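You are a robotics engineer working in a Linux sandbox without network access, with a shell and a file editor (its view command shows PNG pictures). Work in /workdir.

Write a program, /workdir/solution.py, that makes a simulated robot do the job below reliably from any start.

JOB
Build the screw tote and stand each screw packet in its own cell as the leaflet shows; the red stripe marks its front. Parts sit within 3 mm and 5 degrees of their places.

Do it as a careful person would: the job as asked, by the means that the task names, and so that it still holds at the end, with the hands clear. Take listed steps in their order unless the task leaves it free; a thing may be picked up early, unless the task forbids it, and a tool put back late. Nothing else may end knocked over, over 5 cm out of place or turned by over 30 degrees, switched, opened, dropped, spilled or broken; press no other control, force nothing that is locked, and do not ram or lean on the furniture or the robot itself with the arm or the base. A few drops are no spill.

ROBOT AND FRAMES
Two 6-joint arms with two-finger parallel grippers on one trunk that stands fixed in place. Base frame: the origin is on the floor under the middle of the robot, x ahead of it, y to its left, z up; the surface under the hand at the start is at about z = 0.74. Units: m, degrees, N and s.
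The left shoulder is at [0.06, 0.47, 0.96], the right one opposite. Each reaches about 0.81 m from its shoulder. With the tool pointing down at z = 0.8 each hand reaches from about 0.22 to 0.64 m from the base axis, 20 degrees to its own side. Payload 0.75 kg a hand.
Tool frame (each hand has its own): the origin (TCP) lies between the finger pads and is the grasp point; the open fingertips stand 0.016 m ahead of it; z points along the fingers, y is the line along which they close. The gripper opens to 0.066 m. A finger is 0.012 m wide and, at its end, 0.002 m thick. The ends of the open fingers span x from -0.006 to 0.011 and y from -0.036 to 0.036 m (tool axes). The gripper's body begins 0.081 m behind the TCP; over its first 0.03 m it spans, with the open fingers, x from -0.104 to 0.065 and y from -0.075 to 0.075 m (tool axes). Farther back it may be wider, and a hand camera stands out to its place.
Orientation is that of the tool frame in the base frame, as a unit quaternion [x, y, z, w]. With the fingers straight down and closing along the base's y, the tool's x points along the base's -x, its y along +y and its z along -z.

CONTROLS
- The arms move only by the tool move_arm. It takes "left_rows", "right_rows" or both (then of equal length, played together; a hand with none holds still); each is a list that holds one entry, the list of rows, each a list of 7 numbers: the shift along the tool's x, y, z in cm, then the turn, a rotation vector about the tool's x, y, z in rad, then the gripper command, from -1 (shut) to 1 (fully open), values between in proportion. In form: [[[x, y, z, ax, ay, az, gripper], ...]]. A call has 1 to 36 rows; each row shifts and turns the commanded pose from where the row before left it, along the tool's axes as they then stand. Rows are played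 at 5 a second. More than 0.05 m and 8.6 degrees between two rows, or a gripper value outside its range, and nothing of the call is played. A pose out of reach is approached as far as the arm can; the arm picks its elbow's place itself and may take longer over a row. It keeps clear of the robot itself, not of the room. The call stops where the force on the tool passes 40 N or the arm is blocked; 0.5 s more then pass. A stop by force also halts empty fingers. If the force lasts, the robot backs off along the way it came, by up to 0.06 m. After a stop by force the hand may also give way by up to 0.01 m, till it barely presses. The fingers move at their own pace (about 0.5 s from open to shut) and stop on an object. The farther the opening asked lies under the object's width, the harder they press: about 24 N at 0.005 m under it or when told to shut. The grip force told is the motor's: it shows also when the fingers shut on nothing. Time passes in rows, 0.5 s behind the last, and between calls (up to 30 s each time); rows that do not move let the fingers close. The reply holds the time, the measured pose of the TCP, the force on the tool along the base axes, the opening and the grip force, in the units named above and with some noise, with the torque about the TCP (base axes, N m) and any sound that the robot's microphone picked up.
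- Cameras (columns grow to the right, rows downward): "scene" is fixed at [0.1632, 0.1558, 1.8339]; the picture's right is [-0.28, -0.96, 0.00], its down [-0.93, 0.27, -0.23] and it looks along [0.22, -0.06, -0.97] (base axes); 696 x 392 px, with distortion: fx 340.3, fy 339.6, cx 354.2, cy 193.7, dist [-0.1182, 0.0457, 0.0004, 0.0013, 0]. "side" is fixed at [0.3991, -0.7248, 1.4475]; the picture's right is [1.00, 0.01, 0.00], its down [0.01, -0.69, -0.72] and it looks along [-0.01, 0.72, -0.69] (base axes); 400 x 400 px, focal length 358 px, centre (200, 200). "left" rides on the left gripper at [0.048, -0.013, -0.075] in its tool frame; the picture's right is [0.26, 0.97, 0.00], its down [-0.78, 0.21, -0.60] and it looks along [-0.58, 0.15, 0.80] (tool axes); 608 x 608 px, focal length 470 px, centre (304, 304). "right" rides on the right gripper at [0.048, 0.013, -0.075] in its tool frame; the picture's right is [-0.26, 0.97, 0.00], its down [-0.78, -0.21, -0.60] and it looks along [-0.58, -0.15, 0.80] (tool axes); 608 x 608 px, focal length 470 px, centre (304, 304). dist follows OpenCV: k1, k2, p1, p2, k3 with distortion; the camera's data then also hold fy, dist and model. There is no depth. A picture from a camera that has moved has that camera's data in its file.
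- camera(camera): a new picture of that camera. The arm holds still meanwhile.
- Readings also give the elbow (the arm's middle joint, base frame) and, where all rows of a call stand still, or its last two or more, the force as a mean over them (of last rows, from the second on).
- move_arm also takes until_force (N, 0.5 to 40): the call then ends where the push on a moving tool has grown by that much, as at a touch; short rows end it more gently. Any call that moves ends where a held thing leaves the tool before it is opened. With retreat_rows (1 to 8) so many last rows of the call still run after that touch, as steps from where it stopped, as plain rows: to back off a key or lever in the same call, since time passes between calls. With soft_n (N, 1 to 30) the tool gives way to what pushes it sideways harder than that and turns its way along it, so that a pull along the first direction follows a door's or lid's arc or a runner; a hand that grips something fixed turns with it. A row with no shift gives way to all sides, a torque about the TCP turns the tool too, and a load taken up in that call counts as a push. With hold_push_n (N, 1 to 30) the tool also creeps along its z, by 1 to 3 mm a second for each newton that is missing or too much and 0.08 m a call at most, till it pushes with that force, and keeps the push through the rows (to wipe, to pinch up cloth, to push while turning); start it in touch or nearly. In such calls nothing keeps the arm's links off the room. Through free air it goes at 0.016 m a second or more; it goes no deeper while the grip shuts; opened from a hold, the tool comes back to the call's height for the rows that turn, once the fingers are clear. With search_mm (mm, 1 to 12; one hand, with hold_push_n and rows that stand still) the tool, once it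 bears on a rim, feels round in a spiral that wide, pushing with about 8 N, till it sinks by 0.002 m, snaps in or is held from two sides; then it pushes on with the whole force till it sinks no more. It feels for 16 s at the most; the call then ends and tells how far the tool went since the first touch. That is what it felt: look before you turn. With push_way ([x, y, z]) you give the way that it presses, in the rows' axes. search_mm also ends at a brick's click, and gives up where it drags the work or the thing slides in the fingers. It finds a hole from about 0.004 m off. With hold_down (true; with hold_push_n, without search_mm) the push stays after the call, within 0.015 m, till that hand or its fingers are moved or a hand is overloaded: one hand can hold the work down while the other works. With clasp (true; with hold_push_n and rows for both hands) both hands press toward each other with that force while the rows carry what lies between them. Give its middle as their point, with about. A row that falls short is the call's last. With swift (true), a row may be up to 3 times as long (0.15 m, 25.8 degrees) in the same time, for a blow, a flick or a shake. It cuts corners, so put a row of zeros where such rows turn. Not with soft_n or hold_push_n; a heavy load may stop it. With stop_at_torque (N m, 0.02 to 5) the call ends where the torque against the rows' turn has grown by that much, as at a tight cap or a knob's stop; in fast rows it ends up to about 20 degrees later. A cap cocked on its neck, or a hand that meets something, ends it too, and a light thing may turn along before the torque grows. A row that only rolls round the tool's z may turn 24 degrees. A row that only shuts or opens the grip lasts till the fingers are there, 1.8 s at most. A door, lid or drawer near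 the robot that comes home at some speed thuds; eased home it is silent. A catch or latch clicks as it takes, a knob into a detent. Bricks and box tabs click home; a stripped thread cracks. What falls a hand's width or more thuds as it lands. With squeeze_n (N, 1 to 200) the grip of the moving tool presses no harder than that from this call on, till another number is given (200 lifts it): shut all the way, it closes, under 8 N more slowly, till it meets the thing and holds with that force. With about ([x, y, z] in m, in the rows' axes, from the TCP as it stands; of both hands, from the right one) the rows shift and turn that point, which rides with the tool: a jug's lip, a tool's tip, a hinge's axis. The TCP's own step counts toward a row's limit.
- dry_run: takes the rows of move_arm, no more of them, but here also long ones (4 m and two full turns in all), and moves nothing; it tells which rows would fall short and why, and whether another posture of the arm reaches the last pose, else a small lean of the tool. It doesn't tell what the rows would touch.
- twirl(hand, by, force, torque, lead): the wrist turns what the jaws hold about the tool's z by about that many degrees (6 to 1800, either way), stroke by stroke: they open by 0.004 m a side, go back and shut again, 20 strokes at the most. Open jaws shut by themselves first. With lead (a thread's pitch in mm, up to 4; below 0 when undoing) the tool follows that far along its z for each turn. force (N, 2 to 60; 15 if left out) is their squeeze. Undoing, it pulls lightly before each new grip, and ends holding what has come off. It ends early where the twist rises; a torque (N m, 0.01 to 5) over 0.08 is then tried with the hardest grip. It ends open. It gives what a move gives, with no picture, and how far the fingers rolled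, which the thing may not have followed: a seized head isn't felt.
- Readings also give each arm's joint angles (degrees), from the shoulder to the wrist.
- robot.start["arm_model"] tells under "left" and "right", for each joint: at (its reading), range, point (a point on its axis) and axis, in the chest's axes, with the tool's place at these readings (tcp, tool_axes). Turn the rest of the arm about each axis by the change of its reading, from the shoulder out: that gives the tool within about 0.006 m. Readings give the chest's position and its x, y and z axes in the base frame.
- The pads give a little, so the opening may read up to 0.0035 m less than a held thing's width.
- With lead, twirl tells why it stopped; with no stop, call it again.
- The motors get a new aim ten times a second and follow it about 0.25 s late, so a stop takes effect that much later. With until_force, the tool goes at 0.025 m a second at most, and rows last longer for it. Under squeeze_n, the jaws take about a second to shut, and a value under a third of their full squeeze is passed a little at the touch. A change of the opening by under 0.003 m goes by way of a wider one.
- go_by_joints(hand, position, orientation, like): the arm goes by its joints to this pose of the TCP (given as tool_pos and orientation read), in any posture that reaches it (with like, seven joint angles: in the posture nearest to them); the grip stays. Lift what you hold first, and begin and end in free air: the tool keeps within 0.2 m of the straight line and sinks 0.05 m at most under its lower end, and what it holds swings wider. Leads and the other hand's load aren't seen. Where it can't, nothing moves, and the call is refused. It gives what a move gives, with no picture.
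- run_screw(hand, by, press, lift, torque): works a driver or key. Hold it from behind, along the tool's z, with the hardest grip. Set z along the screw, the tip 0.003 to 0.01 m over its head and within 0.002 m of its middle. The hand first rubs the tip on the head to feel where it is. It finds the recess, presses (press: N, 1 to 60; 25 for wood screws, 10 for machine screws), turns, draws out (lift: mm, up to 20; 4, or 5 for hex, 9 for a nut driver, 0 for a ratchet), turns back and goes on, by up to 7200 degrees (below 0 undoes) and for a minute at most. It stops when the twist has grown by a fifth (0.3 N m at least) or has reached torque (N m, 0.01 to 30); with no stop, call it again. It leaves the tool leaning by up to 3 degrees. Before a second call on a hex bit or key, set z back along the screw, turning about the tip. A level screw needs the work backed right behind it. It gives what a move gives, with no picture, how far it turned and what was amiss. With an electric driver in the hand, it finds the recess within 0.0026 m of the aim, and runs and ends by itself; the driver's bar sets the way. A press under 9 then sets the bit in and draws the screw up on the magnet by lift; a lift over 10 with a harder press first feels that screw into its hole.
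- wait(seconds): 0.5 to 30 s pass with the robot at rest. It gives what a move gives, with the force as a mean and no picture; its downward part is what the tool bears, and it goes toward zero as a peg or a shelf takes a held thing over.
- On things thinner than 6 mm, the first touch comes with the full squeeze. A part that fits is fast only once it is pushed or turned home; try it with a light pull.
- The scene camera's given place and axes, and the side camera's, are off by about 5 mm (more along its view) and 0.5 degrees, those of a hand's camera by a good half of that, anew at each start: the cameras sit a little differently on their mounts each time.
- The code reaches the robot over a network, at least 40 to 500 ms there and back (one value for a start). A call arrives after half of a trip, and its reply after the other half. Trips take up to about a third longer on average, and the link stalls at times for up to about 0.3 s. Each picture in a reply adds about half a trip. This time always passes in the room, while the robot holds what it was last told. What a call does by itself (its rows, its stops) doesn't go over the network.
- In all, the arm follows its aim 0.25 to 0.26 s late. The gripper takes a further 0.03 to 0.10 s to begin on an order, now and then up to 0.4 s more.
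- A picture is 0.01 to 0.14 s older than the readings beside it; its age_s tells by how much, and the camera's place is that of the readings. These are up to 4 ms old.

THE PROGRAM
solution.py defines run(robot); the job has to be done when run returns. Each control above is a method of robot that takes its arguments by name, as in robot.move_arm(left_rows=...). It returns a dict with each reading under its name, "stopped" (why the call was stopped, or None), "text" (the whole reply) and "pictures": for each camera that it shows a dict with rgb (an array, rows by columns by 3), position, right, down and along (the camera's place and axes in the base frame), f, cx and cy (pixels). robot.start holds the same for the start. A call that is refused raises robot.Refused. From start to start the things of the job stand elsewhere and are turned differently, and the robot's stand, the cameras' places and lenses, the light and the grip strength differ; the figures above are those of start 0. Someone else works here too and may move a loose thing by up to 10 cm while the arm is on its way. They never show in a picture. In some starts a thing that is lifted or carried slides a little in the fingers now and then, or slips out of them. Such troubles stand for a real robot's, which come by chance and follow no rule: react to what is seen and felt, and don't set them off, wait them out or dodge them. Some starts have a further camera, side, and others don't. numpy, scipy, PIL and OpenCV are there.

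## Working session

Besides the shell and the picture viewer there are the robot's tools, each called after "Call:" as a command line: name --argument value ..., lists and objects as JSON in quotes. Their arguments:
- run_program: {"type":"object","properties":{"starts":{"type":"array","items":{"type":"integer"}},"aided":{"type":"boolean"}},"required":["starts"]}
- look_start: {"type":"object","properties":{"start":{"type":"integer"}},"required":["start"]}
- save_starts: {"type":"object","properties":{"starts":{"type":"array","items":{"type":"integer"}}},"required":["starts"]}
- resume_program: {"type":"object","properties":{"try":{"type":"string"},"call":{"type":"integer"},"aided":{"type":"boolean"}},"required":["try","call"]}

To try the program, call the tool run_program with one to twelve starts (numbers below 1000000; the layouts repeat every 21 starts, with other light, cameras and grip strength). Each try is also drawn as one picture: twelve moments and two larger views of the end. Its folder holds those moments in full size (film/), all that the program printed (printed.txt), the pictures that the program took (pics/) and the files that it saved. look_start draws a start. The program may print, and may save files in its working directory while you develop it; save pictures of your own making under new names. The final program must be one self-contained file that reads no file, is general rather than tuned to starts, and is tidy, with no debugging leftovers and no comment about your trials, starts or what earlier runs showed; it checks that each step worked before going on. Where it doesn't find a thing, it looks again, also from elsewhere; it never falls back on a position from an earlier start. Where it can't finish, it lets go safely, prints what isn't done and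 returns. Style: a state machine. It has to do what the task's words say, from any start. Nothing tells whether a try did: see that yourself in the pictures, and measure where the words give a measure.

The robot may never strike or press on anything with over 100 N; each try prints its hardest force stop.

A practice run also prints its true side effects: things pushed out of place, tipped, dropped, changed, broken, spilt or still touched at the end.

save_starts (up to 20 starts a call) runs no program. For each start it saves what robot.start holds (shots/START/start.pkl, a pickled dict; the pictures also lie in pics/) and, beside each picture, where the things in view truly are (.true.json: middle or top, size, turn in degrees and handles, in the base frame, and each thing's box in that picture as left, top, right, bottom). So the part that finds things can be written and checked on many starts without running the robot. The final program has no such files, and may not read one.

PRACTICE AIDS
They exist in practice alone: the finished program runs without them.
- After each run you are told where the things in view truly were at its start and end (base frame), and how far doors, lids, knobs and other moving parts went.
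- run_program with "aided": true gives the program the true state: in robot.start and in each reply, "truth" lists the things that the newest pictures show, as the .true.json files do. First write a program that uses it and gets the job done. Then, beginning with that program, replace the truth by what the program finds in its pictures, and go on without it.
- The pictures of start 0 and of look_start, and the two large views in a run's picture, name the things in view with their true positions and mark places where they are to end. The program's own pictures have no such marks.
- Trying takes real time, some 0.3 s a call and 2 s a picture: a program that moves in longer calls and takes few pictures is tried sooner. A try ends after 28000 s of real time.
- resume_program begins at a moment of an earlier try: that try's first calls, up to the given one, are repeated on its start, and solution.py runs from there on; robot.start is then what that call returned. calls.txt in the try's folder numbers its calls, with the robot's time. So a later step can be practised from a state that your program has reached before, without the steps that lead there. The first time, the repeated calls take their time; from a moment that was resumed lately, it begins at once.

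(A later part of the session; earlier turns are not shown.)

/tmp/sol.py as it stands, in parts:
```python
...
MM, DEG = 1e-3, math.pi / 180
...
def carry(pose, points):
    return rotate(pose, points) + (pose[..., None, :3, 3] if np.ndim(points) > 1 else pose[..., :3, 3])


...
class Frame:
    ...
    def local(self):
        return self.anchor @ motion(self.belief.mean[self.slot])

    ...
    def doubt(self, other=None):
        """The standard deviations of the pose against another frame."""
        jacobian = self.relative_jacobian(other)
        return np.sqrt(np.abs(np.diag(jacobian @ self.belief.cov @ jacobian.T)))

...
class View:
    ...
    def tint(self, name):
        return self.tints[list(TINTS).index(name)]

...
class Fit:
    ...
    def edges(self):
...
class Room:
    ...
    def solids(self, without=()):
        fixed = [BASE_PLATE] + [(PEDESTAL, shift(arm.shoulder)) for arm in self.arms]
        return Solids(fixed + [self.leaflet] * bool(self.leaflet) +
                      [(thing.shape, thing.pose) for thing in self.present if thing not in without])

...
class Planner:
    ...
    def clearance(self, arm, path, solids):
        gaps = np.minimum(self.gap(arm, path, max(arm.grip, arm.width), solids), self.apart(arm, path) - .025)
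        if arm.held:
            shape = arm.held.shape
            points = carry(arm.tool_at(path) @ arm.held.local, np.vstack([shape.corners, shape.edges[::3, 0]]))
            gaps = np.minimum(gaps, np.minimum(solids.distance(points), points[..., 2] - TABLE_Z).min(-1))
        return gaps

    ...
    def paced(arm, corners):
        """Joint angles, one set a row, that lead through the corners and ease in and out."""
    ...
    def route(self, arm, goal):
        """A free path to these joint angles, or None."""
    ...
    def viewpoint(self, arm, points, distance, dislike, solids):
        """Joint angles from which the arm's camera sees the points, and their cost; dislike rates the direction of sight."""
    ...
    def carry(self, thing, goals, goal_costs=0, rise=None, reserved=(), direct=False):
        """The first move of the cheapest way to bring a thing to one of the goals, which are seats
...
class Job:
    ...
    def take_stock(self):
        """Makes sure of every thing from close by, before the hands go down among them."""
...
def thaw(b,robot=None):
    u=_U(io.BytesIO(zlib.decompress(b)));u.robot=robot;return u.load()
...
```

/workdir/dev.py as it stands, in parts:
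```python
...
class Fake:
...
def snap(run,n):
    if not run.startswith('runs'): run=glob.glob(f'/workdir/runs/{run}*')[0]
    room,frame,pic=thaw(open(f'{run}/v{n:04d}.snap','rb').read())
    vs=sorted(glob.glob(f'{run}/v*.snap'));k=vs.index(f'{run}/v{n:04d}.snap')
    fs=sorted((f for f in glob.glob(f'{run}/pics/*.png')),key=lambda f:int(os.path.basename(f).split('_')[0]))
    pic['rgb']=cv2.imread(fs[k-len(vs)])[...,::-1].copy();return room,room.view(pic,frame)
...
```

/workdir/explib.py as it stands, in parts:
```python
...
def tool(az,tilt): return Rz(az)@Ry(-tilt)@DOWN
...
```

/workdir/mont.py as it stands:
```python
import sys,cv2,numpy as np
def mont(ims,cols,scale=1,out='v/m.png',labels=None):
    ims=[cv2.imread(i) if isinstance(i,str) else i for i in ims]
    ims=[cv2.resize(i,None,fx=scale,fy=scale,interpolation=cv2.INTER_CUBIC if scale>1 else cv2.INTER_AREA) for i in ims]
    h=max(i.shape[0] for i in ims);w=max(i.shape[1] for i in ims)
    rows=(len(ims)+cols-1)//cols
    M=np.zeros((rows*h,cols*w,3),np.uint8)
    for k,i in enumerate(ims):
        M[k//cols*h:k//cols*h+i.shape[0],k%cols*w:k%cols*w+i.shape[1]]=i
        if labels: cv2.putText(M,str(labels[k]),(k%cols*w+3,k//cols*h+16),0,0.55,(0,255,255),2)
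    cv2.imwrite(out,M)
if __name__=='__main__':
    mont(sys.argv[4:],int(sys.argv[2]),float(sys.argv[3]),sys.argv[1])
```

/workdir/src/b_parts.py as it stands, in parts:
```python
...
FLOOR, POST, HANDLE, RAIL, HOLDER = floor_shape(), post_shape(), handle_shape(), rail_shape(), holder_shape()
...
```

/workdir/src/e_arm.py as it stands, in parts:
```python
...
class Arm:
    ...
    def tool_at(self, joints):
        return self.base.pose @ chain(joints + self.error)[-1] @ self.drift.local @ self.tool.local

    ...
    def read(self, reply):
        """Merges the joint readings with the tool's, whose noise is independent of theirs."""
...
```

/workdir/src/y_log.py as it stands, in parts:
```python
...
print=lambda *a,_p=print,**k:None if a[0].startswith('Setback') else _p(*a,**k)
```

Call:
run_program --starts '[41,42,43,44,45,47,48,49,50,51,52,53]' --aided true

```text
start 41: the program ran to its end; ended at 2002 s after 1004 calls; force stops 0; side effects: none; picture: runs/025_start41/film.png
truly, at the start (base frame, m): tote floor middle [0.473, 0.124, 0.749], turned -87.0 degrees; grooved corner post middle [0.599, 0.28, 0.778], turned 161.0 degrees; grooved corner post middle [0.347, 0.182, 0.784], turned -93.0 degrees; grooved corner post middle [0.336, 0.002, 0.778], turned 87.0 degrees; grooved corner post middle [0.348, -0.148, 0.778], turned -101.0 degrees; long side board middle [0.352, 0.42, 0.77], turned -80.0 degrees; short end board middle [0.43, 0.434, 0.77], turned -80.0 degrees; notched divider middle [0.509, 0.447, 0.774], turned -80.0 degrees; cap rail middle [0.278, 0.236, 0.748], turned -100.0 degrees; long side board middle [0.391, 0.427, 0.77], turned -80.0 degrees; short end board middle [0.47, 0.441, 0.77], turned -80.0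 degrees; notched divider middle [0.549, 0.454, 0.774], turned -80.0 degrees; cap rail middle [0.269, -0.001, 0.748], turned -90.0 degrees; handle board middle [0.588, 0.461, 0.806], turned -80.0 degrees; red screw packet middle [0.277, -0.183, 0.773], turned -129.0 degrees; yellow screw packet middle [0.388, -0.234, 0.773], turned -149.0 degrees
truly, at the end (base frame, m): tote floor middle [0.475, 0.027, 0.749], turned -88.0 degrees; grooved corner post middle [0.533, 0.136, 0.782], turned 2.0 degrees; grooved corner post middle [0.409, 0.131, 0.782], turned 92.0 degrees; grooved corner post middle [0.416, -0.083, 0.782], turned -178.0 degrees; grooved corner post middle [0.54, -0.079, 0.782], turned -88.0 degrees; long side board middle [0.412, 0.024, 0.78], turned 92.0 degrees; short end board middle [0.47, 0.134, 0.78], turned 2.0 degrees; notched divider middle [0.473, 0.059, 0.774], turned 2.0 degrees; cap rail middle [0.47, 0.134, 0.811], turned 2.0 degrees; long side board middle [0.536, 0.028, 0.78], turned -88.0 degrees; short end board middle [0.478, -0.081, 0.78], turned -178.0 degrees; notched divider middle [0.475, -0.007, 0.774], turned 2.0 degrees; cap rail middle [0.477, -0.08, 0.811], turned 2.0 degrees; handle board middle [0.474, 0.026, 0.816], turned -88.0 degrees; red screw packet middle [0.442, 0.094, 0.791], turned -88.0 degrees; yellow screw packet middle [0.445, 0.025, 0.791], turned -88.0 degrees
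The tote is built and filled.

start 42: the program ran to its end; ended at 1648 s after 919 calls; force stops 0; side effects: none; picture: runs/025_start42/film.png
truly, at the start (base frame, m): tote floor middle [0.514, 0.067, 0.749], turned -91.0 degrees; grooved corner post middle [0.297, 0.346, 0.778], turned -127.0 degrees; grooved corner post middle [0.374, -0.128, 0.778], turned -45.0 degrees; grooved corner post middle [0.506, -0.138, 0.778], turned -160.0 degrees; grooved corner post middle [0.446, -0.192, 0.778], turned -165.0 degrees; long side board middle [0.378, 0.306, 0.77], turned -62.0 degrees; short end board middle [0.449, 0.343, 0.77], turned -62.0 degrees; notched divider middle [0.519, 0.381, 0.774], turned -62.0 degrees; cap rail middle [0.264, 0.212, 0.748], turned -92.0 degrees; long side board middle [0.413, 0.324, 0.77], turned -62.0 degrees; short end board middle [0.484, 0.362, 0.77], turned -62.0 degrees; notched divider middle [0.555, 0.399, 0.774], turned -62.0 degrees; cap rail middle [0.28, -0.015, 0.748], turned -99.0 degrees; handle board middle [0.59, 0.418, 0.806], turned -62.0 degrees; red screw packet middle [0.603, -0.125, 0.773], turned -74.0 degrees; yellow screw packet middle [0.409, -0.382, 0.773], turned 177.0 degrees
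truly, at the end (base frame, m): tote floor middle [0.477, -0.002, 0.749], turned -92.0 degrees; grooved corner post middle [0.542, 0.104, 0.782], turned -2.0 degrees; grooved corner post middle [0.418, 0.107, 0.782], turned 88.0 degrees; grooved corner post middle [0.412, -0.107, 0.782], turned 178.0 degrees; grooved corner post middle [0.536, -0.111, 0.782], turned -92.0 degrees; long side board middle [0.415, -0.001, 0.78], turned 88.0 degrees; short end board middle [0.48, 0.106, 0.78], turned -1.0 degrees; notched divider middle [0.478, 0.032, 0.774], turned -2.0 degrees; cap rail middle [0.481, 0.106, 0.811], turned 179.0 degrees; long side board middle [0.539, -0.004, 0.78], turned -92.0 degrees; short end board middle [0.473, -0.109, 0.78], turned 178.0 degrees; notched divider middle [0.476, -0.034, 0.774], turned 178.0 degrees; cap rail middle [0.475, -0.108, 0.811], turned 178.0 degrees; handle board middle [0.477, -0.002, 0.816], turned -92.0 degrees; red screw packet middle [0.449, 0.067, 0.791], turned -91.0 degrees; yellow screw packet middle [0.448, 0.0, 0.791], turned -92.0 degrees
The tote is built and filled.

start 43: the program ran to its end; ended at 1634 s after 852 calls; force stops 0; side effects: none; picture: runs/025_start43/film.png
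truly, at the start (base frame, m): tote floor middle [0.491, 0.053, 0.749], turned -84.0 degrees; grooved corner post middle [0.43, 0.304, 0.778], turned 85.0 degrees; grooved corner post middle [0.35, 0.122, 0.784], turned -91.0 degrees; grooved corner post middle [0.567, -0.152, 0.778], turned 63.0 degrees; grooved corner post middle [0.396, -0.174, 0.778], turned 82.0 degrees; long side board middle [0.318, 0.406, 0.77], turned -85.0 degrees; short end board middle [0.398, 0.412, 0.77], turned -85.0 degrees; notched divider middle [0.478, 0.418, 0.774], turned -85.0 degrees; cap rail middle [0.261, 0.166, 0.748], turned -92.0 degrees; long side board middle [0.358, 0.409, 0.77], turned -85.0 degrees; short end board middle [0.438, 0.415, 0.77], turned -85.0 degrees; notched divider middle [0.518, 0.421, 0.774], turned -85.0 degrees; cap rail middle [0.297, -0.08, 0.748], turned 31.0 degrees; handle board middle [0.557, 0.425, 0.806], turned -85.0 degrees; red screw packet middle [0.628, -0.131, 0.773], turned 62.0 degrees; yellow screw packet middle [0.488, -0.131, 0.773], turned -52.0 degrees
truly, at the end (base frame, m): tote floor middle [0.476, 0.007, 0.749], turned -93.0 degrees; grooved corner post middle [0.543, 0.111, 0.782], turned -3.0 degrees; grooved corner post middle [0.419, 0.117, 0.782], turned 87.0 degrees; grooved corner post middle [0.532, -0.104, 0.782], turned -93.0 degrees; grooved corner post middle [0.408, -0.096, 0.782], turned 177.0 degrees; long side board middle [0.414, 0.011, 0.78], turned 87.0 degrees; notched divider middle [0.477, 0.04, 0.774], turned -3.0 degrees; cap rail middle [0.482, 0.114, 0.811], turned -3.0 degrees; long side board middle [0.537, 0.004, 0.78], turned -93.0 degrees; short end board middle [0.469, -0.1, 0.78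], turned 177.0 degrees; notched divider middle [0.474, -0.026, 0.774], turned -3.0 degrees; cap rail middle [0.471, -0.101, 0.811], turned -3.0 degrees; handle board middle [0.475, 0.007, 0.816], turned -93.0 degrees; red screw packet middle [0.45, 0.078, 0.791], turned 86.0 degrees; yellow screw packet middle [0.447, 0.01, 0.791], turned 87.0 degrees; green screw packet middle [0.442, -0.059, 0.791], turned 86.0 degrees
The tote is built and filled.

start 44: the program ran to its end; ended at 1604 s after 930 calls; force stops 0; side effects: none; picture: runs/025_start44/film.png
truly, at the start (base frame, m): tote floor middle [0.552, -0.067, 0.749], turned -90.0 degrees; grooved corner post middle [0.482, 0.119, 0.778], turned 31.0 degrees; grooved corner post middle [0.41, 0.087, 0.778], turned -75.0 degrees; grooved corner post middle [0.317, 0.006, 0.778], turned 54.0 degrees; grooved corner post middle [0.329, -0.114, 0.778], turned 34.0 degrees; long side board middle [0.373, 0.22, 0.77], turned -86.0 degrees; short end board middle [0.453, 0.226, 0.77], turned -86.0 degrees; notched divider middle [0.533, 0.232, 0.774], turned -86.0 degrees; cap rail middle [0.313, 0.125, 0.748], turned 91.0 degrees; long side board middle [0.413, 0.223, 0.77], turned -86.0 degrees; short end board middle [0.493, 0.229, 0.77], turned -86.0 degrees; notched divider middle [0.573, 0.235, 0.774], turned -86.0 degrees; cap rail middle [0.491, -0.254, 0.748], turned -7.0 degrees; handle board middle [0.613, 0.237, 0.806], turned -86.0 degrees; red screw packet middle [0.539, -0.487, 0.773], turned 47.0 degrees; yellow screw packet middle [0.38, -0.335, 0.773], turned 69.0 degrees
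truly, at the end (base frame, m): tote floor middle [0.532, -0.03, 0.749], turned -89.0 degrees; grooved corner post middle [0.467, 0.076, 0.782], turned 91.0 degrees; grooved corner post middle [0.591, 0.079, 0.782], turned 1.0 degrees; grooved corner post middle [0.596, -0.136, 0.782], turned -89.0 degrees; grooved corner post middle [0.472, -0.138, 0.782], turned -179.0 degrees; long side board middle [0.469, -0.032, 0.78], turned 91.0 degrees; short end board middle [0.534, -0.137, 0.78], turned 1.0 degrees; notched divider middle [0.53, 0.003, 0.774], turned 1.0 degrees; cap rail middle [0.529, 0.078, 0.811], turned -179.0 degrees; long side board middle [0.593, -0.029, 0.78], turned 91.0 degrees; short end board middle [0.528, 0.078, 0.78], turned 1.0 degrees; notched divider middle [0.532, -0.063, 0.774], turned 1.0 degrees; cap rail middle [0.534, -0.136, 0.811], turned -179.0 degrees; handle board middle [0.531, -0.03, 0.816], turned -89.0 degrees; red screw packet middle [0.501, 0.037, 0.791], turned -88.0 degrees; yellow screw packet middle [0.502, -0.028, 0.791], turned -89.0 degrees
The tote is built and filled.

start 45: the program ran to its end; ended at 1902 s after 1080 calls; force stops 0; side effects: none; picture: runs/025_start45/film.png
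truly, at the start (base frame, m): tote floor middle [0.593, 0.099, 0.749], turned -90.0 degrees; grooved corner post middle [0.713, 0.279, 0.778], turned -13.0 degrees; grooved corner post middle [0.368, 0.326, 0.778], turned 57.0 degrees; grooved corner post middle [0.542, 0.285, 0.778], turned -36.0 degrees; grooved corner post middle [0.454, 0.26, 0.778], turned 174.0 degrees; long side board middle [0.42, 0.408, 0.77], turned -96.0 degrees; short end board middle [0.5, 0.399, 0.77], turned -96.0 degrees; notched divider middle [0.579, 0.391, 0.774], turned -96.0 degrees; cap rail middle [0.363, 0.187, 0.748], turned -70.0 degrees; long side board middle [0.46, 0.404, 0.77], turned -96.0 degrees; short end board middle [0.539, 0.395, 0.77], turned -96.0 degrees; notched divider middle [0.619, 0.386, 0.774], turned -96.0 degrees; cap rail middle [0.399, -0.042, 0.748], turned -88.0 degrees; handle board middle [0.659, 0.382, 0.806], turned -96.0 degrees; red screw packet middle [0.414, -0.186, 0.773], turned 173.0 degrees; yellow screw packet middle [0.502, -0.168, 0.773], turned 12.0 degrees
truly, at the end (base frame, m): tote floor middle [0.575, 0.027, 0.749], turned -93.0 degrees; grooved corner post middle [0.631, -0.082, 0.782], turned -93.0 degrees; grooved corner post middle [0.507, -0.076, 0.782], turned 177.0 degrees; grooved corner post middle [0.641, 0.132, 0.782], turned -3.0 degrees; grooved corner post middle [0.517, 0.137, 0.782], turned 87.0 degrees; long side board middle [0.636, 0.026, 0.78], turned 87.0 degrees; short end board middle [0.579, 0.135, 0.78], turned -2.0 degrees; notched divider middle [0.576, 0.061, 0.774], turned -3.0 degrees; cap rail middle [0.578, 0.135, 0.811], turned 177.0 degrees; long side board middle [0.512, 0.031, 0.78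], turned -93.0 degrees; short end board middle [0.569, -0.08, 0.78], turned -3.0 degrees; notched divider middle [0.573, -0.005, 0.774], turned 177.0 degrees; cap rail middle [0.569, -0.08, 0.811], turned -3.0 degrees; handle board middle [0.574, 0.028, 0.816], turned -93.0 degrees; red screw packet middle [0.548, 0.1, 0.791], turned 87.0 degrees; yellow screw packet middle [0.543, 0.03, 0.791], turned -93.0 degrees
The tote is built and filled.

start 47: the program ran to its end; ended at 1458 s after 854 calls; force stops 0; side effects: none; picture: runs/025_start47/film.png
truly, at the start (base frame, m): tote floor middle [0.471, 0.026, 0.749], turned -90.0 degrees; grooved corner post middle [0.397, -0.169, 0.778], turned 76.0 degrees; grooved corner post middle [0.598, 0.01, 0.778], turned 170.0 degrees; grooved corner post middle [0.517, -0.16, 0.778], turned -31.0 degrees; grooved corner post middle [0.371, -0.295, 0.778], turned 5.0 degrees; long side board middle [0.375, 0.277, 0.77], turned -69.0 degrees; short end board middle [0.449, 0.306, 0.77], turned -69.0 degrees; notched divider middle [0.524, 0.334, 0.774], turned -69.0 degrees; cap rail middle [0.284, 0.176, 0.748], turned -77.0 degrees; long side board middle [0.412, 0.291, 0.77], turned -69.0 degrees; short end board middle [0.487, 0.32, 0.77], turned -69.0 degrees; notched divider middle [0.561, 0.349, 0.774], turned -69.0 degrees; cap rail middle [0.278, -0.092, 0.748], turned -75.0 degrees; handle board middle [0.599, 0.363, 0.806], turned -69.0 degrees; red screw packet middle [0.414, -0.233, 0.773], turned 111.0 degrees; yellow screw packet middle [0.316, -0.398, 0.773], turned -144.0 degrees
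truly, at the end (base frame, m): tote floor middle [0.483, 0.013, 0.749], turned -90.0 degrees; grooved corner post middle [0.42, -0.094, 0.782], turned 180.0 degrees; grooved corner post middle [0.42, 0.12, 0.782], turned 90.0 degrees; grooved corner post middle [0.544, -0.095, 0.782], turned -90.0 degrees; grooved corner post middle [0.544, 0.12, 0.782], turned 0.0 degrees; long side board middle [0.42, 0.012, 0.78], turned 90.0 degrees; short end board middle [0.482, 0.12, 0.78], turned 0.0 degrees; notched divider middle [0.482, 0.046, 0.774], turned 0.0 degrees; cap rail middle [0.483, 0.121, 0.811], turned -180.0 degrees; long side board middle [0.544, 0.012, 0.78], turned -90.0 degrees; short end board middle [0.481, -0.095, 0.78], turned 0.0 degrees; notched divider middle [0.482, -0.02, 0.774], turned 0.0 degrees; cap rail middle [0.482, -0.095, 0.811], turned -1.0 degrees; handle board middle [0.482, 0.012, 0.816], turned -90.0 degrees; red screw packet middle [0.452, 0.08, 0.791], turned 90.0 degrees; yellow screw packet middle [0.452, 0.013, 0.791], turned -90.0 degrees
The tote is built and filled.

start 48: the program ran to its end; ended at 1872 s after 899 calls; force stops 0; side effects: none; picture: runs/025_start48/film.png
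truly, at the start (base frame, m): tote floor middle [0.533, 0.023, 0.749], turned -96.0 degrees; grooved corner post middle [0.489, 0.465, 0.778], turned 68.0 degrees; grooved corner post middle [0.527, -0.238, 0.778], turned 162.0 degrees; grooved corner post middle [0.51, 0.216, 0.778], turned 160.0 degrees; grooved corner post middle [0.378, -0.371, 0.778], turned -31.0 degrees; long side board middle [0.327, 0.323, 0.77], turned -91.0 degrees; short end board middle [0.406, 0.321, 0.77], turned -91.0 degrees; notched divider middle [0.486, 0.319, 0.774], turned -91.0 degrees; cap rail middle [0.273, 0.169, 0.748], turned 87.0 degrees; long side board middle [0.367, 0.322, 0.77], turned -91.0 degrees; short end board middle [0.446, 0.32, 0.77], turned -91.0 degrees; notched divider middle [0.526, 0.318, 0.774], turned -91.0 degrees; cap rail middle [0.274, -0.052, 0.748], turned -96.0 degrees; handle board middle [0.566, 0.317, 0.806], turned -91.0 degrees; red screw packet middle [0.361, -0.224, 0.773], turned 65.0 degrees; yellow screw packet middle [0.363, -0.308, 0.773], turned -175.0 degrees
truly, at the end (base frame, m): tote floor middle [0.481, 0.005, 0.749], turned -93.0 degrees; grooved corner post middle [0.548, 0.109, 0.782], turned -3.0 degrees; grooved corner post middle [0.414, -0.099, 0.782], turned 177.0 degrees; grooved corner post middle [0.424, 0.114, 0.782], turned 87.0 degrees; grooved corner post middle [0.538, -0.105, 0.782], turned -93.0 degrees; long side board middle [0.542, 0.001, 0.78], turned -93.0 degrees; short end board middle [0.486, 0.112, 0.78], turned -2.0 degrees; notched divider middle [0.482, 0.038, 0.774], turned -3.0 degrees; cap rail middle [0.486, 0.112, 0.811], turned -2.0 degrees; long side board middle [0.418, 0.007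, 0.78], turned 87.0 degrees; short end board middle [0.475, -0.102, 0.78], turned 177.0 degrees; notched divider middle [0.479, -0.028, 0.774], turned -3.0 degrees; cap rail middle [0.476, -0.102, 0.811], turned -3.0 degrees; handle board middle [0.48, 0.005, 0.816], turned -93.0 degrees; red screw packet middle [0.453, 0.072, 0.791], turned -92.0 degrees; yellow screw packet middle [0.451, 0.006, 0.791], turned -93.0 degrees
The tote is built and filled.

start 49: the program ran to its end; ended at 1553 s after 880 calls; force stops 0; side effects: none; picture: runs/025_start49/film.png
truly, at the start (base frame, m): tote floor middle [0.497, -0.048, 0.749], turned -85.0 degrees; grooved corner post middle [0.338, 0.119, 0.778], turned 69.0 degrees; grooved corner post middle [0.275, -0.214, 0.778], turned -169.0 degrees; grooved corner post middle [0.614, -0.248, 0.778], turned -134.0 degrees; grooved corner post middle [0.698, -0.246, 0.778], turned 49.0 degrees; long side board middle [0.361, 0.258, 0.77], turned -95.0 degrees; short end board middle [0.441, 0.251, 0.77], turned -95.0 degrees; notched divider middle [0.52, 0.244, 0.774], turned -95.0 degrees; cap rail middle [0.285, 0.154, 0.748], turned 93.0 degrees; long side board middle [0.401, 0.255, 0.77], turned -95.0 degrees; short end board middle [0.48, 0.248, 0.77], turned -95.0 degrees; notched divider middle [0.56, 0.24, 0.774], turned -95.0 degrees; cap rail middle [0.282, -0.095, 0.748], turned -99.0 degrees; handle board middle [0.6, 0.237, 0.806], turned -95.0 degrees; red screw packet middle [0.526, -0.359, 0.773], turned -122.0 degrees; yellow screw packet middle [0.354, -0.484, 0.773], turned -178.0 degrees
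truly, at the end (base frame, m): tote floor middle [0.475, -0.022, 0.749], turned -88.0 degrees; grooved corner post middle [0.41, 0.082, 0.782], turned 92.0 degrees; grooved corner post middle [0.416, -0.131, 0.782], turned -178.0 degrees; grooved corner post middle [0.54, -0.128, 0.782], turned -88.0 degrees; grooved corner post middle [0.533, 0.087, 0.782], turned 2.0 degrees; long side board middle [0.412, -0.025, 0.78], turned 92.0 degrees; short end board middle [0.477, -0.13, 0.78], turned 1.0 degrees; notched divider middle [0.473, 0.01, 0.774], turned 2.0 degrees; cap rail middle [0.471, 0.085, 0.811], turned -178.0 degrees; long side board middle [0.536, -0.022, 0.78], turned 92.0 degrees; short end board middle [0.471, 0.084, 0.78], turned 2.0 degrees; notched divider middle [0.475, -0.056, 0.774], turned 2.0 degrees; cap rail middle [0.478, -0.129, 0.811], turned -179.0 degrees; handle board middle [0.474, -0.023, 0.816], turned -88.0 degrees; red screw packet middle [0.442, 0.046, 0.791], turned 93.0 degrees; yellow screw packet middle [0.445, -0.023, 0.791], turned -87.0 degrees
The tote is built and filled.

start 50: the program ran to its end; ended at 1577 s after 932 calls; force stops 0; side effects: none; picture: runs/025_start50/film.png
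truly, at the start (base frame, m): tote floor middle [0.549, 0.006, 0.749], turned -91.0 degrees; grooved corner post middle [0.519, 0.185, 0.778], turned 45.0 degrees; grooved corner post middle [0.387, 0.137, 0.778], turned 86.0 degrees; grooved corner post middle [0.338, -0.265, 0.778], turned 62.0 degrees; grooved corner post middle [0.462, -0.268, 0.778], turned 44.0 degrees; long side board middle [0.367, 0.346, 0.77], turned -105.0 degrees; short end board middle [0.444, 0.326, 0.77], turned -105.0 degrees; notched divider middle [0.522, 0.306, 0.774], turned -105.0 degrees; cap rail middle [0.311, 0.105, 0.748], turned -90.0 degrees; long side board middle [0.406, 0.336, 0.77], turned -105.0 degrees; short end board middle [0.483, 0.316, 0.77], turned -105.0 degrees; notched divider middle [0.56, 0.296, 0.774], turned -105.0 degrees; cap rail middle [0.34, -0.083, 0.748], turned -97.0 degrees; handle board middle [0.599, 0.286, 0.806], turned -105.0 degrees; red screw packet middle [0.565, -0.302, 0.773], turned 7.0 degrees; yellow screw packet middle [0.407, -0.351, 0.773], turned 86.0 degrees
truly, at the end (base frame, m): tote floor middle [0.524, 0.0, 0.749], turned -92.0 degrees; grooved corner post middle [0.465, 0.109, 0.782], turned 88.0 degrees; grooved corner post middle [0.589, 0.105, 0.782], turned -2.0 degrees; grooved corner post middle [0.457, -0.105, 0.782], turned 178.0 degrees; grooved corner post middle [0.581, -0.109, 0.782], turned -92.0 degrees; long side board middle [0.585, -0.003, 0.78], turned -92.0 degrees; short end board middle [0.526, 0.107, 0.78], turned -2.0 degrees; notched divider middle [0.524, 0.033, 0.774], turned -2.0 degrees; cap rail middle [0.527, 0.108, 0.811], turned 178.0 degrees; long side board middle [0.461, 0.002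, 0.78], turned -92.0 degrees; short end board middle [0.519, -0.107, 0.78], turned 178.0 degrees; notched divider middle [0.522, -0.033, 0.774], turned 178.0 degrees; cap rail middle [0.519, -0.107, 0.811], turned -2.0 degrees; handle board middle [0.522, -0.001, 0.816], turned -92.0 degrees; red screw packet middle [0.493, 0.066, 0.791], turned -90.0 degrees; yellow screw packet middle [0.493, 0.001, 0.791], turned -92.0 degrees
The tote is built and filled.

start 51: the program ran to its end; ended at 1562 s after 912 calls; force stops 0; side effects: none; picture: runs/025_start51/film.png
truly, at the start (base frame, m): tote floor middle [0.549, 0.023, 0.749], turned -88.0 degrees; grooved corner post middle [0.498, 0.232, 0.778], turned 147.0 degrees; grooved corner post middle [0.354, 0.144, 0.778], turned 145.0 degrees; grooved corner post middle [0.675, -0.165, 0.778], turned -136.0 degrees; grooved corner post middle [0.394, 0.225, 0.778], turned -11.0 degrees; long side board middle [0.369, 0.356, 0.77], turned -90.0 degrees; short end board middle [0.449, 0.356, 0.77], turned -90.0 degrees; notched divider middle [0.529, 0.356, 0.774], turned -90.0 degrees; cap rail middle [0.307, 0.128, 0.748], turned 93.0 degrees; long side board middle [0.409, 0.356, 0.77], turned -90.0 degrees; short end board middle [0.489, 0.356, 0.77], turned -90.0 degrees; notched divider middle [0.569, 0.356, 0.774], turned -90.0 degrees; cap rail middle [0.375, -0.188, 0.748], turned 2.0 degrees; handle board middle [0.609, 0.356, 0.806], turned -90.0 degrees; red screw packet middle [0.485, -0.274, 0.773], turned 81.0 degrees; yellow screw packet middle [0.568, -0.194, 0.773], turned 125.0 degrees
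truly, at the end (base frame, m): tote floor middle [0.527, 0.002, 0.749], turned -93.0 degrees; grooved corner post middle [0.593, 0.106, 0.782], turned -3.0 degrees; grooved corner post middle [0.459, -0.102, 0.782], turned 177.0 degrees; grooved corner post middle [0.583, -0.108, 0.782], turned -93.0 degrees; grooved corner post middle [0.469, 0.111, 0.782], turned 87.0 degrees; long side board middle [0.464, 0.004, 0.78], turned -93.0 degrees; short end board middle [0.531, 0.109, 0.78], turned -2.0 degrees; notched divider middle [0.528, 0.035, 0.774], turned -3.0 degrees; cap rail middle [0.532, 0.11, 0.811], turned -2.0 degrees; long side board middle [0.588, -0.002, 0.78], turned 87.0 degrees; short end board middle [0.521, -0.105, 0.78], turned 177.0 degrees; notched divider middle [0.525, -0.031, 0.774], turned -3.0 degrees; cap rail middle [0.522, -0.105, 0.811], turned 177.0 degrees; handle board middle [0.525, 0.002, 0.816], turned -93.0 degrees; red screw packet middle [0.499, 0.068, 0.791], turned 88.0 degrees; yellow screw packet middle [0.496, 0.001, 0.791], turned 88.0 degrees
The tote is built and filled.

start 52: the program ran to its end; ended at 1672 s after 922 calls; force stops 0; side effects: none; picture: runs/025_start52/film.png
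truly, at the start (base frame, m): tote floor middle [0.578, 0.113, 0.749], turned -101.0 degrees; grooved corner post middle [0.384, -0.053, 0.778], turned -92.0 degrees; grooved corner post middle [0.392, 0.26, 0.778], turned -41.0 degrees; grooved corner post middle [0.344, -0.245, 0.778], turned 163.0 degrees; grooved corner post middle [0.398, 0.027, 0.784], turned -89.0 degrees; long side board middle [0.401, 0.446, 0.77], turned -97.0 degrees; short end board middle [0.48, 0.437, 0.77], turned -97.0 degrees; notched divider middle [0.56, 0.427, 0.774], turned -97.0 degrees; cap rail middle [0.318, 0.18, 0.748], turned 110.0 degrees; long side board middle [0.44, 0.441, 0.77], turned -97.0 degrees; short end board middle [0.52, 0.432, 0.77], turned -97.0 degrees; notched divider middle [0.599, 0.423, 0.774], turned -97.0 degrees; cap rail middle [0.327, -0.026, 0.748], turned -106.0 degrees; handle board middle [0.639, 0.418, 0.806], turned -97.0 degrees; red screw packet middle [0.441, -0.25, 0.773], turned -14.0 degrees; yellow screw packet middle [0.615, -0.264, 0.773], turned 159.0 degrees
truly, at the end (base frame, m): tote floor middle [0.523, 0.038, 0.749], turned -91.0 degrees; grooved corner post middle [0.582, -0.071, 0.782], turned -91.0 degrees; grooved corner post middle [0.463, 0.146, 0.782], turned 89.0 degrees; grooved corner post middle [0.458, -0.067, 0.782], turned 179.0 degrees; grooved corner post middle [0.587, 0.144, 0.782], turned -2.0 degrees; long side board middle [0.46, 0.039, 0.78], turned -91.0 degrees; short end board middle [0.525, 0.145, 0.78], turned -1.0 degrees; notched divider middle [0.523, 0.072, 0.774], turned -1.0 degrees; cap rail middle [0.526, 0.146, 0.811], turned 179.0 degrees; long side board middle [0.584, 0.036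, 0.78], turned -91.0 degrees; short end board middle [0.519, -0.069, 0.78], turned -2.0 degrees; notched divider middle [0.521, 0.006, 0.774], turned 179.0 degrees; cap rail middle [0.519, -0.069, 0.811], turned -2.0 degrees; handle board middle [0.522, 0.038, 0.816], turned -92.0 degrees; red screw packet middle [0.496, 0.109, 0.791], turned -92.0 degrees; yellow screw packet middle [0.491, 0.038, 0.791], turned 90.0 degrees
The tote is built and filled.

start 53: the program ran to its end; ended at 345 s after 149 calls; force stops 0; side effects: none; picture: runs/025_start53/film.png
truly, at the start (base frame, m): tote floor middle [0.471, 0.242, 0.749], turned -89.0 degrees; grooved corner post middle [0.462, 0.055, 0.778], turned 127.0 degrees; grooved corner post middle [0.28, 0.221, 0.778], turned 36.0 degrees; grooved corner post middle [0.348, 0.201, 0.784], turned -89.0 degrees; grooved corner post middle [0.602, 0.132, 0.778], turned 169.0 degrees; long side board middle [0.34, 0.506, 0.77], turned -74.0 degrees; short end board middle [0.417, 0.527, 0.77], turned -74.0 degrees; notched divider middle [0.494, 0.549, 0.774], turned -74.0 degrees; cap rail middle [0.259, 0.329, 0.748], turned -87.0 degrees; long side board middle [0.378, 0.517, 0.77], turned -74.0 degrees; short end board middle [0.455, 0.538, 0.77], turned -74.0 degrees; notched divider middle [0.532, 0.56, 0.774], turned -74.0 degrees; cap rail middle [0.353, 0.039, 0.748], turned 164.0 degrees; handle board middle [0.571, 0.571, 0.806], turned -74.0 degrees; red screw packet middle [0.457, -0.045, 0.773], turned 6.0 degrees; yellow screw packet middle [0.555, -0.006, 0.773], turned 5.0 degrees
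truly, at the end (base frame, m): tote floor middle [0.471, 0.242, 0.749], turned -89.0 degrees; grooved corner post middle [0.462, 0.055, 0.778], turned 127.0 degrees; grooved corner post middle [0.28, 0.221, 0.778], turned 36.0 degrees; grooved corner post middle [0.348, 0.201, 0.784], turned -89.0 degrees; grooved corner post middle [0.602, 0.132, 0.778], turned 169.0 degrees; long side board middle [0.34, 0.506, 0.77], turned -74.0 degrees; short end board middle [0.417, 0.527, 0.77], turned -74.0 degrees; notched divider middle [0.494, 0.549, 0.774], turned -74.0 degrees; cap rail middle [0.259, 0.329, 0.748], turned -87.0 degrees; long side board middle [0.378, 0.517, 0.77], turned -74.0 degrees; short end board middle [0.455, 0.538, 0.77], turned -74.0 degrees; notched divider middle [0.532, 0.56, 0.774], turned -74.0 degrees; cap rail middle [0.353, 0.039, 0.748], turned 164.0 degrees; handle board middle [0.571, 0.571, 0.806], turned -74.0 degrees; red screw packet middle [0.457, -0.045, 0.773], turned 6.0 degrees; yellow screw packet middle [0.555, -0.006, 0.773], turned 5.0 degrees
Not done, not in place: post, post, post, post, divider, short wall, long wall, rail, divider, short wall, long wall, rail, handle, packets
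```

```bash
cd /workdir && cp -r src /workdir/src_025; python3 st.py 025 4
```

```text
41: <19 no hand finds place to look from> !! ! posR0/76#7@286 lonL0/49#7@487 raiR0/90#8@644 [1005 2002] END real 2392
42: posL0/83#5@254 shoL0/91#6@418 raiL15/103#10@582 bluL15/55#10@760 [920 1648] END real 2155
43: <127 yellow packet has moved> [853 1634] END real 2006
44: posR0/108#7@204 shoR15/108#6@479 raiR0/100#6@590 purR0/76#6@823 [931 1604] END real 2107
45: <89 rail has moved> posL30/51#6@262 divL0/51#6@335 raiR0/72#6@558 purR0/29#14@770 [1081 1902] END real 2418
47: raiL0/96#9@496 bluL15/56#9@759 [855 1458] END real 1928
48: <100 purple packet has moved> posR0/74#5@219 posL0/81#7@254 raiL0/96#8@573 bluL0/70#6@792 [900 1872] END real 2414
49: posR15/97#6@187 raiR0/100#6@577 [881 1553] END real 2129
50: posL0/80#5@264 yelR0/54#6@627 bluL0/70#6@786 <840 fingers do not get around purple packet> <852 right arm stopped: stopped in row 6 (right hand): arm was bl> [933 1577] END real 2039
51: posL0/79#7@181 shoL0/91#6@419 raiL0/95#6@556 [913 1562] END real 2149
52: [923 1672] END real 2076
53: <19 no hand finds place to look from> !! !! !! !! !! [150 345] END real 370
```

View /workdir/runs/025_start43/film.png

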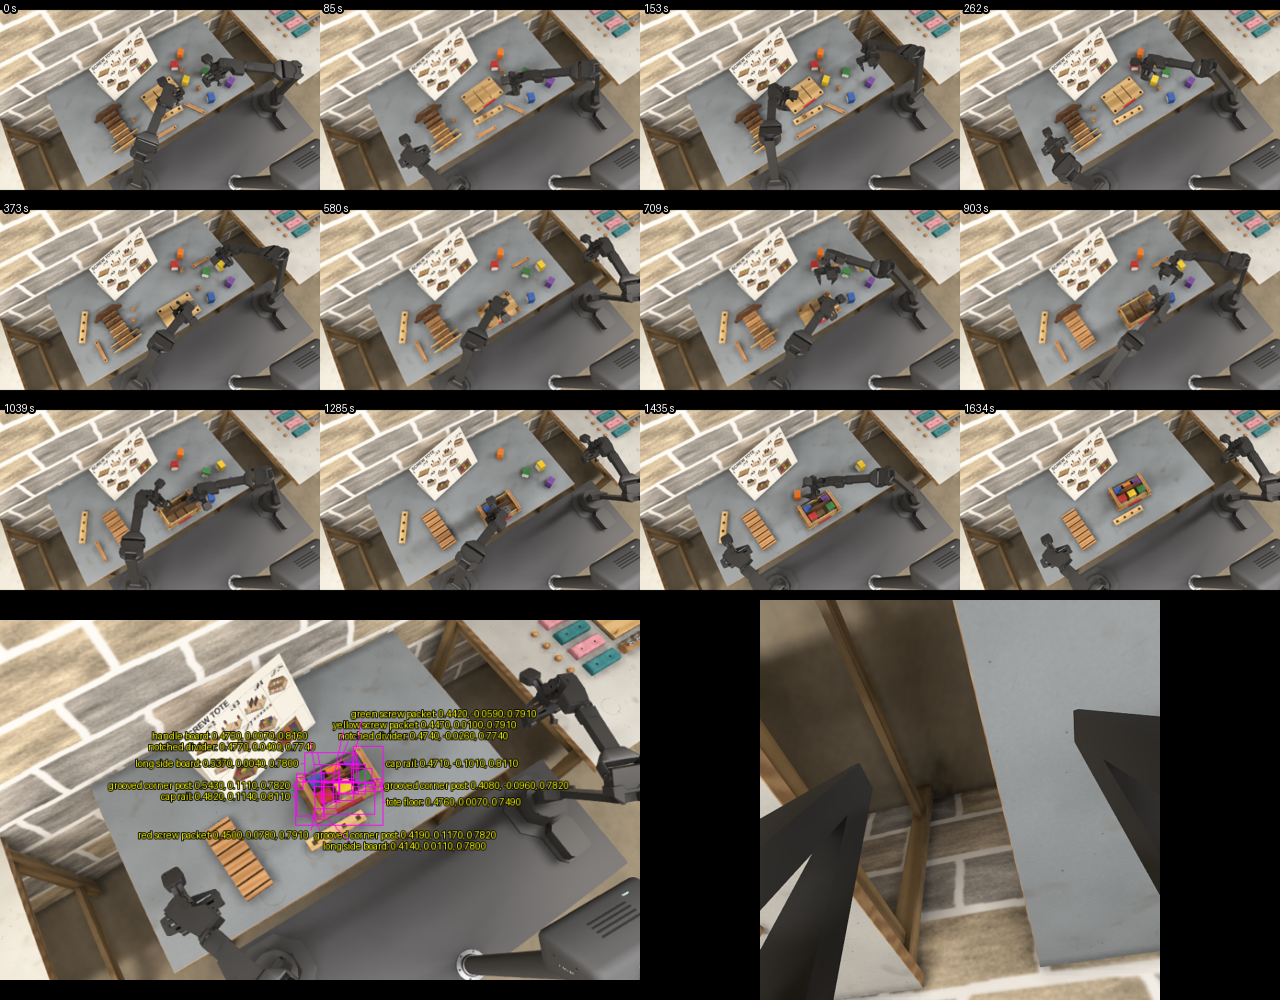

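```bash
cd /workdir && cat > t.py <<'E'
from dev import *
ims=[]
for d in sorted(glob.glob('runs/025*')):
    fs=sorted(glob.glob(d+'/s*take_stock.snap'))
    if not fs: continue
    j=thaw(open(fs[0],'rb').read(),Fake(None));n=int(os.path.basename(fs[0])[1:5])
    print(d[9:],[(s.shape.tint[:3],int(round(s.local[0,3]/.0654)),int(np.sign(s.local[1,3]))) for s in j.seats if s.step==7])
    r,v=snap(d,n);ims.append(cv2.resize(np.clip(v.image[...,::-1]*255,0,255).astype(np.uint8),(400,400),interpolation=cv2.INTER_AREA))
cv2.imwrite('v/a.png',np.vstack([np.hstack(ims[:3]),np.hstack(ims[3:6])]))
E
python3 t.py; ./lg 025_start53 1 45 'STATE|TROUBLE|move|floor'
```

```text
start41 [('red', -1, -1), ('gre', 1, -1), ('blu', -1, 1), ('pur', 1, 1), ('ora', 0, 1), ('yel', 0, -1)]
start42 [('red', -1, -1), ('gre', 1, -1), ('blu', -1, 1), ('pur', 1, 1), ('ora', 0, 1), ('yel', 0, -1)]
start43 [('red', -1, -1), ('gre', 1, -1), ('blu', -1, 1), ('pur', 1, 1), ('ora', 0, 1), ('yel', 0, -1)]
start44 [('red', -1, -1), ('gre', 1, -1), ('blu', -1, 1), ('pur', 1, 1), ('ora', 0, 1), ('yel', 0, -1)]
start45 [('red', -1, -1), ('gre', 1, -1), ('blu', -1, 1), ('pur', 1, 1), ('ora', 0, 1), ('yel', 0, -1)]
start47 [('red', -1, -1), ('gre', 1, -1), ('blu', -1, 1), ('pur', 1, 1), ('ora', 0, 1), ('yel', 0, -1)]
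start48 [('red', -1, -1), ('gre', 1, -1), ('blu', -1, 1), ('pur', 1, 1), ('ora', 0, 1), ('yel', 0, -1)]
start49 [('red', -1, -1), ('gre', 1, -1), ('blu', -1, 1), ('pur', 1, 1), ('ora', 0, 1), ('yel', 0, -1)]
start50 [('red', -1, -1), ('gre', 1, -1), ('blu', -1, 1), ('pur', 1, 1), ('ora', 0, 1), ('yel', 0, -1)]
start51 [('red', -1, -1), ('gre', 1, -1), ('blu', -1, 1), ('pur', 1, 1), ('ora', 0, 1), ('yel', 0, -1)]
start52 [('red', -1, -1), ('gre', 1, -1), ('blu', -1, 1), ('pur', 1, 1), ('ora', 0, 1), ('yel', 0, -1)]
[1 0] STATE survey None
[3 5] move left rows15 to [199.6 669.3 1050.3] err [-0.4 -0.7 0.3] dq [0.07 -0.07 -0 -0.11 0.21 -0.02] w 0.066
[5 11] move right rows22 to [197.6 -672.1 1047.7] err [-2.4 -2.1 -2.3] dq [-0.68 0.21 0.27 -0.08 -0.31 -0.89] w 0.066
[6 11] sight@6 floor 0.79 [482.5 234.41 758 ]
[6 11] fit@6 floor n166 q1.00 z0 [0.8 -2 3.3 0 -0.1 -0.2]
[6 11] STATE calibrate None
[7 21] move left rows22 to [457.2 301.5 927.3] err [-0.3 -1.1 -0 ] dq [-0.26 -0.07 0.11 0.27 -0.18 -0.29] w 0.066
[9 22] fit@9 floor n187 q0.97 z1 [-1.6 -9.8 -0.5 -0.5 -1 0.6]
[10 28] move left rows24 to [406.2 127.2 884.4] err [0.3 -1.1 0.4] dq [0.07 -0.04 -0.21 -0.3 -0.17 0.3 ] w 0.066
[12 29] fit@12 floor n191 q1.00 z1 [-5.6 1.1 0.3 -0.3 0.2 0.5]
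[13 34] move left rows18 to [560.6 351.2 874.4] err [-0.3 2.7 1.3] dq [0.27 -0.29 0.27 0.1 0.04 0.03] w 0.066
[15 35] fit@15 floor n212 q0.93 z2 [1.3 -0.1 -0.2 -0.3 -0.3 -0.1]
[16 41] move left rows23 to [352.1 326 864.6] err [0 2.1 -0 ] dq [0.64 0.04 0.06 0.29 0.43 0.49] w 0.066
[18 42] fit@18 floor n230 q1.00 z1 [-0.1 0.4 0 -0 0 0.1]
[19 45] move left rows10 to [270 550.4 997.2] err [0.1 0.5 -2.4] dq [-0.03 0.35 0.21 0.15 -0.29 -0.15] w 0.066
[19 45] TROUBLE no hand finds a place to look from ['calibrate', 'calibrate', 'look_at', 'aim']
[19 45] STATE recover None
[19 45] STATE calibrate None
[20 50] move left rows15 to [454.3 306.4 926.2] err [-0.2 0.5 -0.4] dq [-0.06 0.04 0.03 0.25 0.06 0.03] w 0.066
[22 50] fit@22 floor n202 q0.98 z1 [-0 0 0.2 0.1 0 -0 ]
[23 56] move left rows24 to [408.4 129.9 885 ] err [0.8 -0.8 1.2] dq [0.16 -0.32 0.07 -0.23 -0.52 0.28] w 0.066
[25 57] fit@25 floor n191 q1.00 z0 [-0 -0 -0.1 -0 0 -0 ]
[26 62] move left rows18 to [561.8 351.1 874 ] err [0 1.5 0.9] dq [0.09 -0.19 0.1 0.23 -0 -0.01] w 0.066
[28 63] fit@28 floor n215 q0.93 z1 [0.3 0.2 -0.1 0 -0.1 -0 ]
[29 69] move left rows23 to [350.9 324.1 860.8] err [-1 0 -3.7] dq [-0.11 0.66 0.07 -0.36 -0.18 0.52] w 0.066
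[31 70] fit@31 floor n229 q1.00 z0 [0 0 -0.1 0 -0 0 ]
[32 73] move left rows10 to [271.1 549.9 1000 ] err [1.2 -0.1 0.4] dq [-0.21 0.32 -0.33 0.09 0.16 -0.1 ] w 0.066
[32 73] TROUBLE no hand finds a place to look from ['calibrate', 'calibrate', 'look_at', 'aim']
[32 73] STATE recover None
[32 73] STATE calibrate None
[33 77] move left rows12 to [437.9 237.5 935.6] err [0 2 -0.7] dq [0.18 -0.23 0.51 0.08 -0.35 0.32] w 0.066
[35 78] fit@35 floor n173 q0.94 z1 [0.3 -0 -0.1 0.1 -0.1 -0 ]
[36 83] move left rows19 to [562.5 350.3 873.6] err [0.8 0.6 0.6] dq [0.04 -0.23 0.21 0.08 -0.39 0.06] w 0.066
[38 84] fit@38 floor n216 q0.94 z0 [-0 0 0 0 -0 -0.]
[39 89] move left rows18 to [406.9 130.1 882.9] err [-0.7 -0.6 -0.3] dq [-0.06 -0.1 0.14 -0.11 -0.26 -0.24] w 0.066
[41 90] fit@41 floor n191 q1.00 z0 [-0.1 -0.1 0 -0 0 0 ]
[43 101] move left rows45 to [359.4 326.4 871.3] err [0.2 0.1 0.5] dq [-0.13 -0.33 -0.04 0.19 -0.4 -0.55] w 0.066
[45 102] fit@45 floor n209 q1.00 z1 [0.4 0.2 0 -0 -0 0 ]
```

View /workdir/v/a.png

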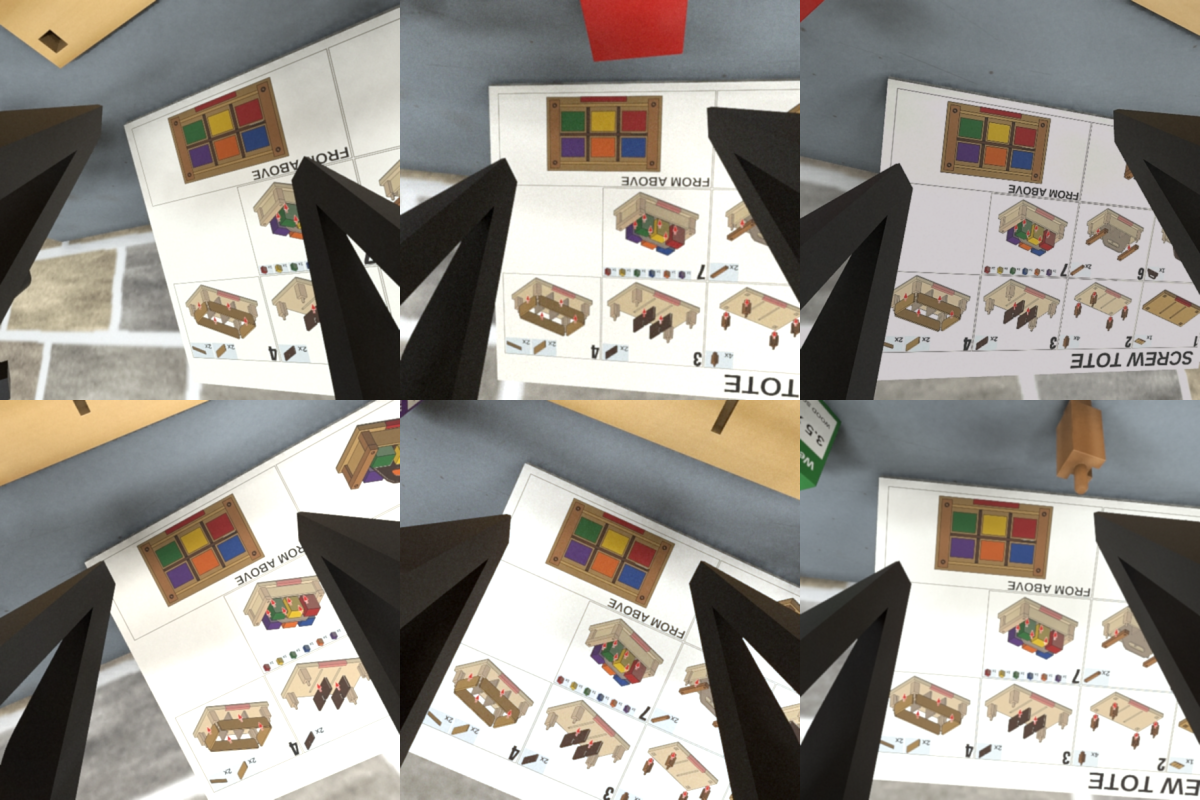

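```bash
cd /workdir && cat > t.py <<'E'
from dev import *
for st in (53,41):
    j=thaw(open(f'runs/025_start{st}/s0019_recover.snap','rb').read(),Fake(None));r=j.room;P=j.planner;arm=r.arms[1];floor=r.floor
    pts=carry(floor.pose, FLOOR.edges[::8, 0])
    print(arm.tool.doubt()/MM,r.leaflet[1][:3,3])
    q,c=P.viewpoint(arm,pts,.27,lambda s,p:4*np.maximum(s[:,2]+.9,0),None)
    print(q if q is None else (q/DEG,c,arm.tool_at(q)[:3,3],P.route(arm,q) is not None),arm.joints/DEG)
    if q is not None:
        path=P.paced(arm,[arm.joints,q]);print(P.clearance(arm,path,r.solids())/MM)
E
python3 t.py;  ./lg 025_start41 19 90 'STATE|TROUBLE|move right'
```

```text
[11.08 13.2   6.78 52.7  47.97 64.93] [0.69 0.25 0.74]
None [-55.5  -21.61 113.97   0.01  87.58  -0.81]
[11.08 13.19  6.77 52.7  47.97 64.93] [0.65 0.18 0.74]
None [-54.81 -21.66 114.01  -0.11  87.58   0.2 ]
[19 52] TROUBLE no hand finds a place to look from ['calibrate', 'calibrate', 'look_at', 'aim']
[19 52] STATE recover None
[19 52] STATE calibrate None
[32 86] TROUBLE no hand finds a place to look from ['calibrate', 'calibrate', 'look_at', 'aim']
[32 86] STATE recover None
[32 86] STATE calibrate None
[45 120] TROUBLE no hand finds a place to look from ['calibrate', 'calibrate', 'look_at', 'aim']
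[45 120] STATE recover None
[45 120] STATE calibrate None
[58 155] TROUBLE no hand finds a place to look from ['calibrate', 'calibrate', 'look_at', 'aim']
[58 155] STATE recover None
[58 155] STATE calibrate None
[72 200] move right rows34 to [447.5 52.9 925.9] err [-0.2 1.4 -1.4] dq [0.08 0.44 -0.58 0.05 0.23 0.01] w 0.0659
[75 207] move right rows21 to [372.6 15.9 878.8] err [0.5 0.1 3.1] dq [-0.02 -0.34 0.08 -0.07 -0.09 0.17] w 0.0659
[78 213] move right rows14 to [328.8 112.4 876.2] err [-0.6 -0.1 -0.3] dq [0.1 0.11 -0.21 0.09 0.39 -0.02] w 0.0659
[81 219] move right rows18 to [523.9 19.3 901 ] err [0.7 -1.6 -0.3] dq [-0.1 -0.33 0.63 -0.08 -0.25 -0.23] w 0.0659
[83 220] STATE read_leaflet None
[86 226] STATE take_stock None
[89 231] STATE take_stock None
```

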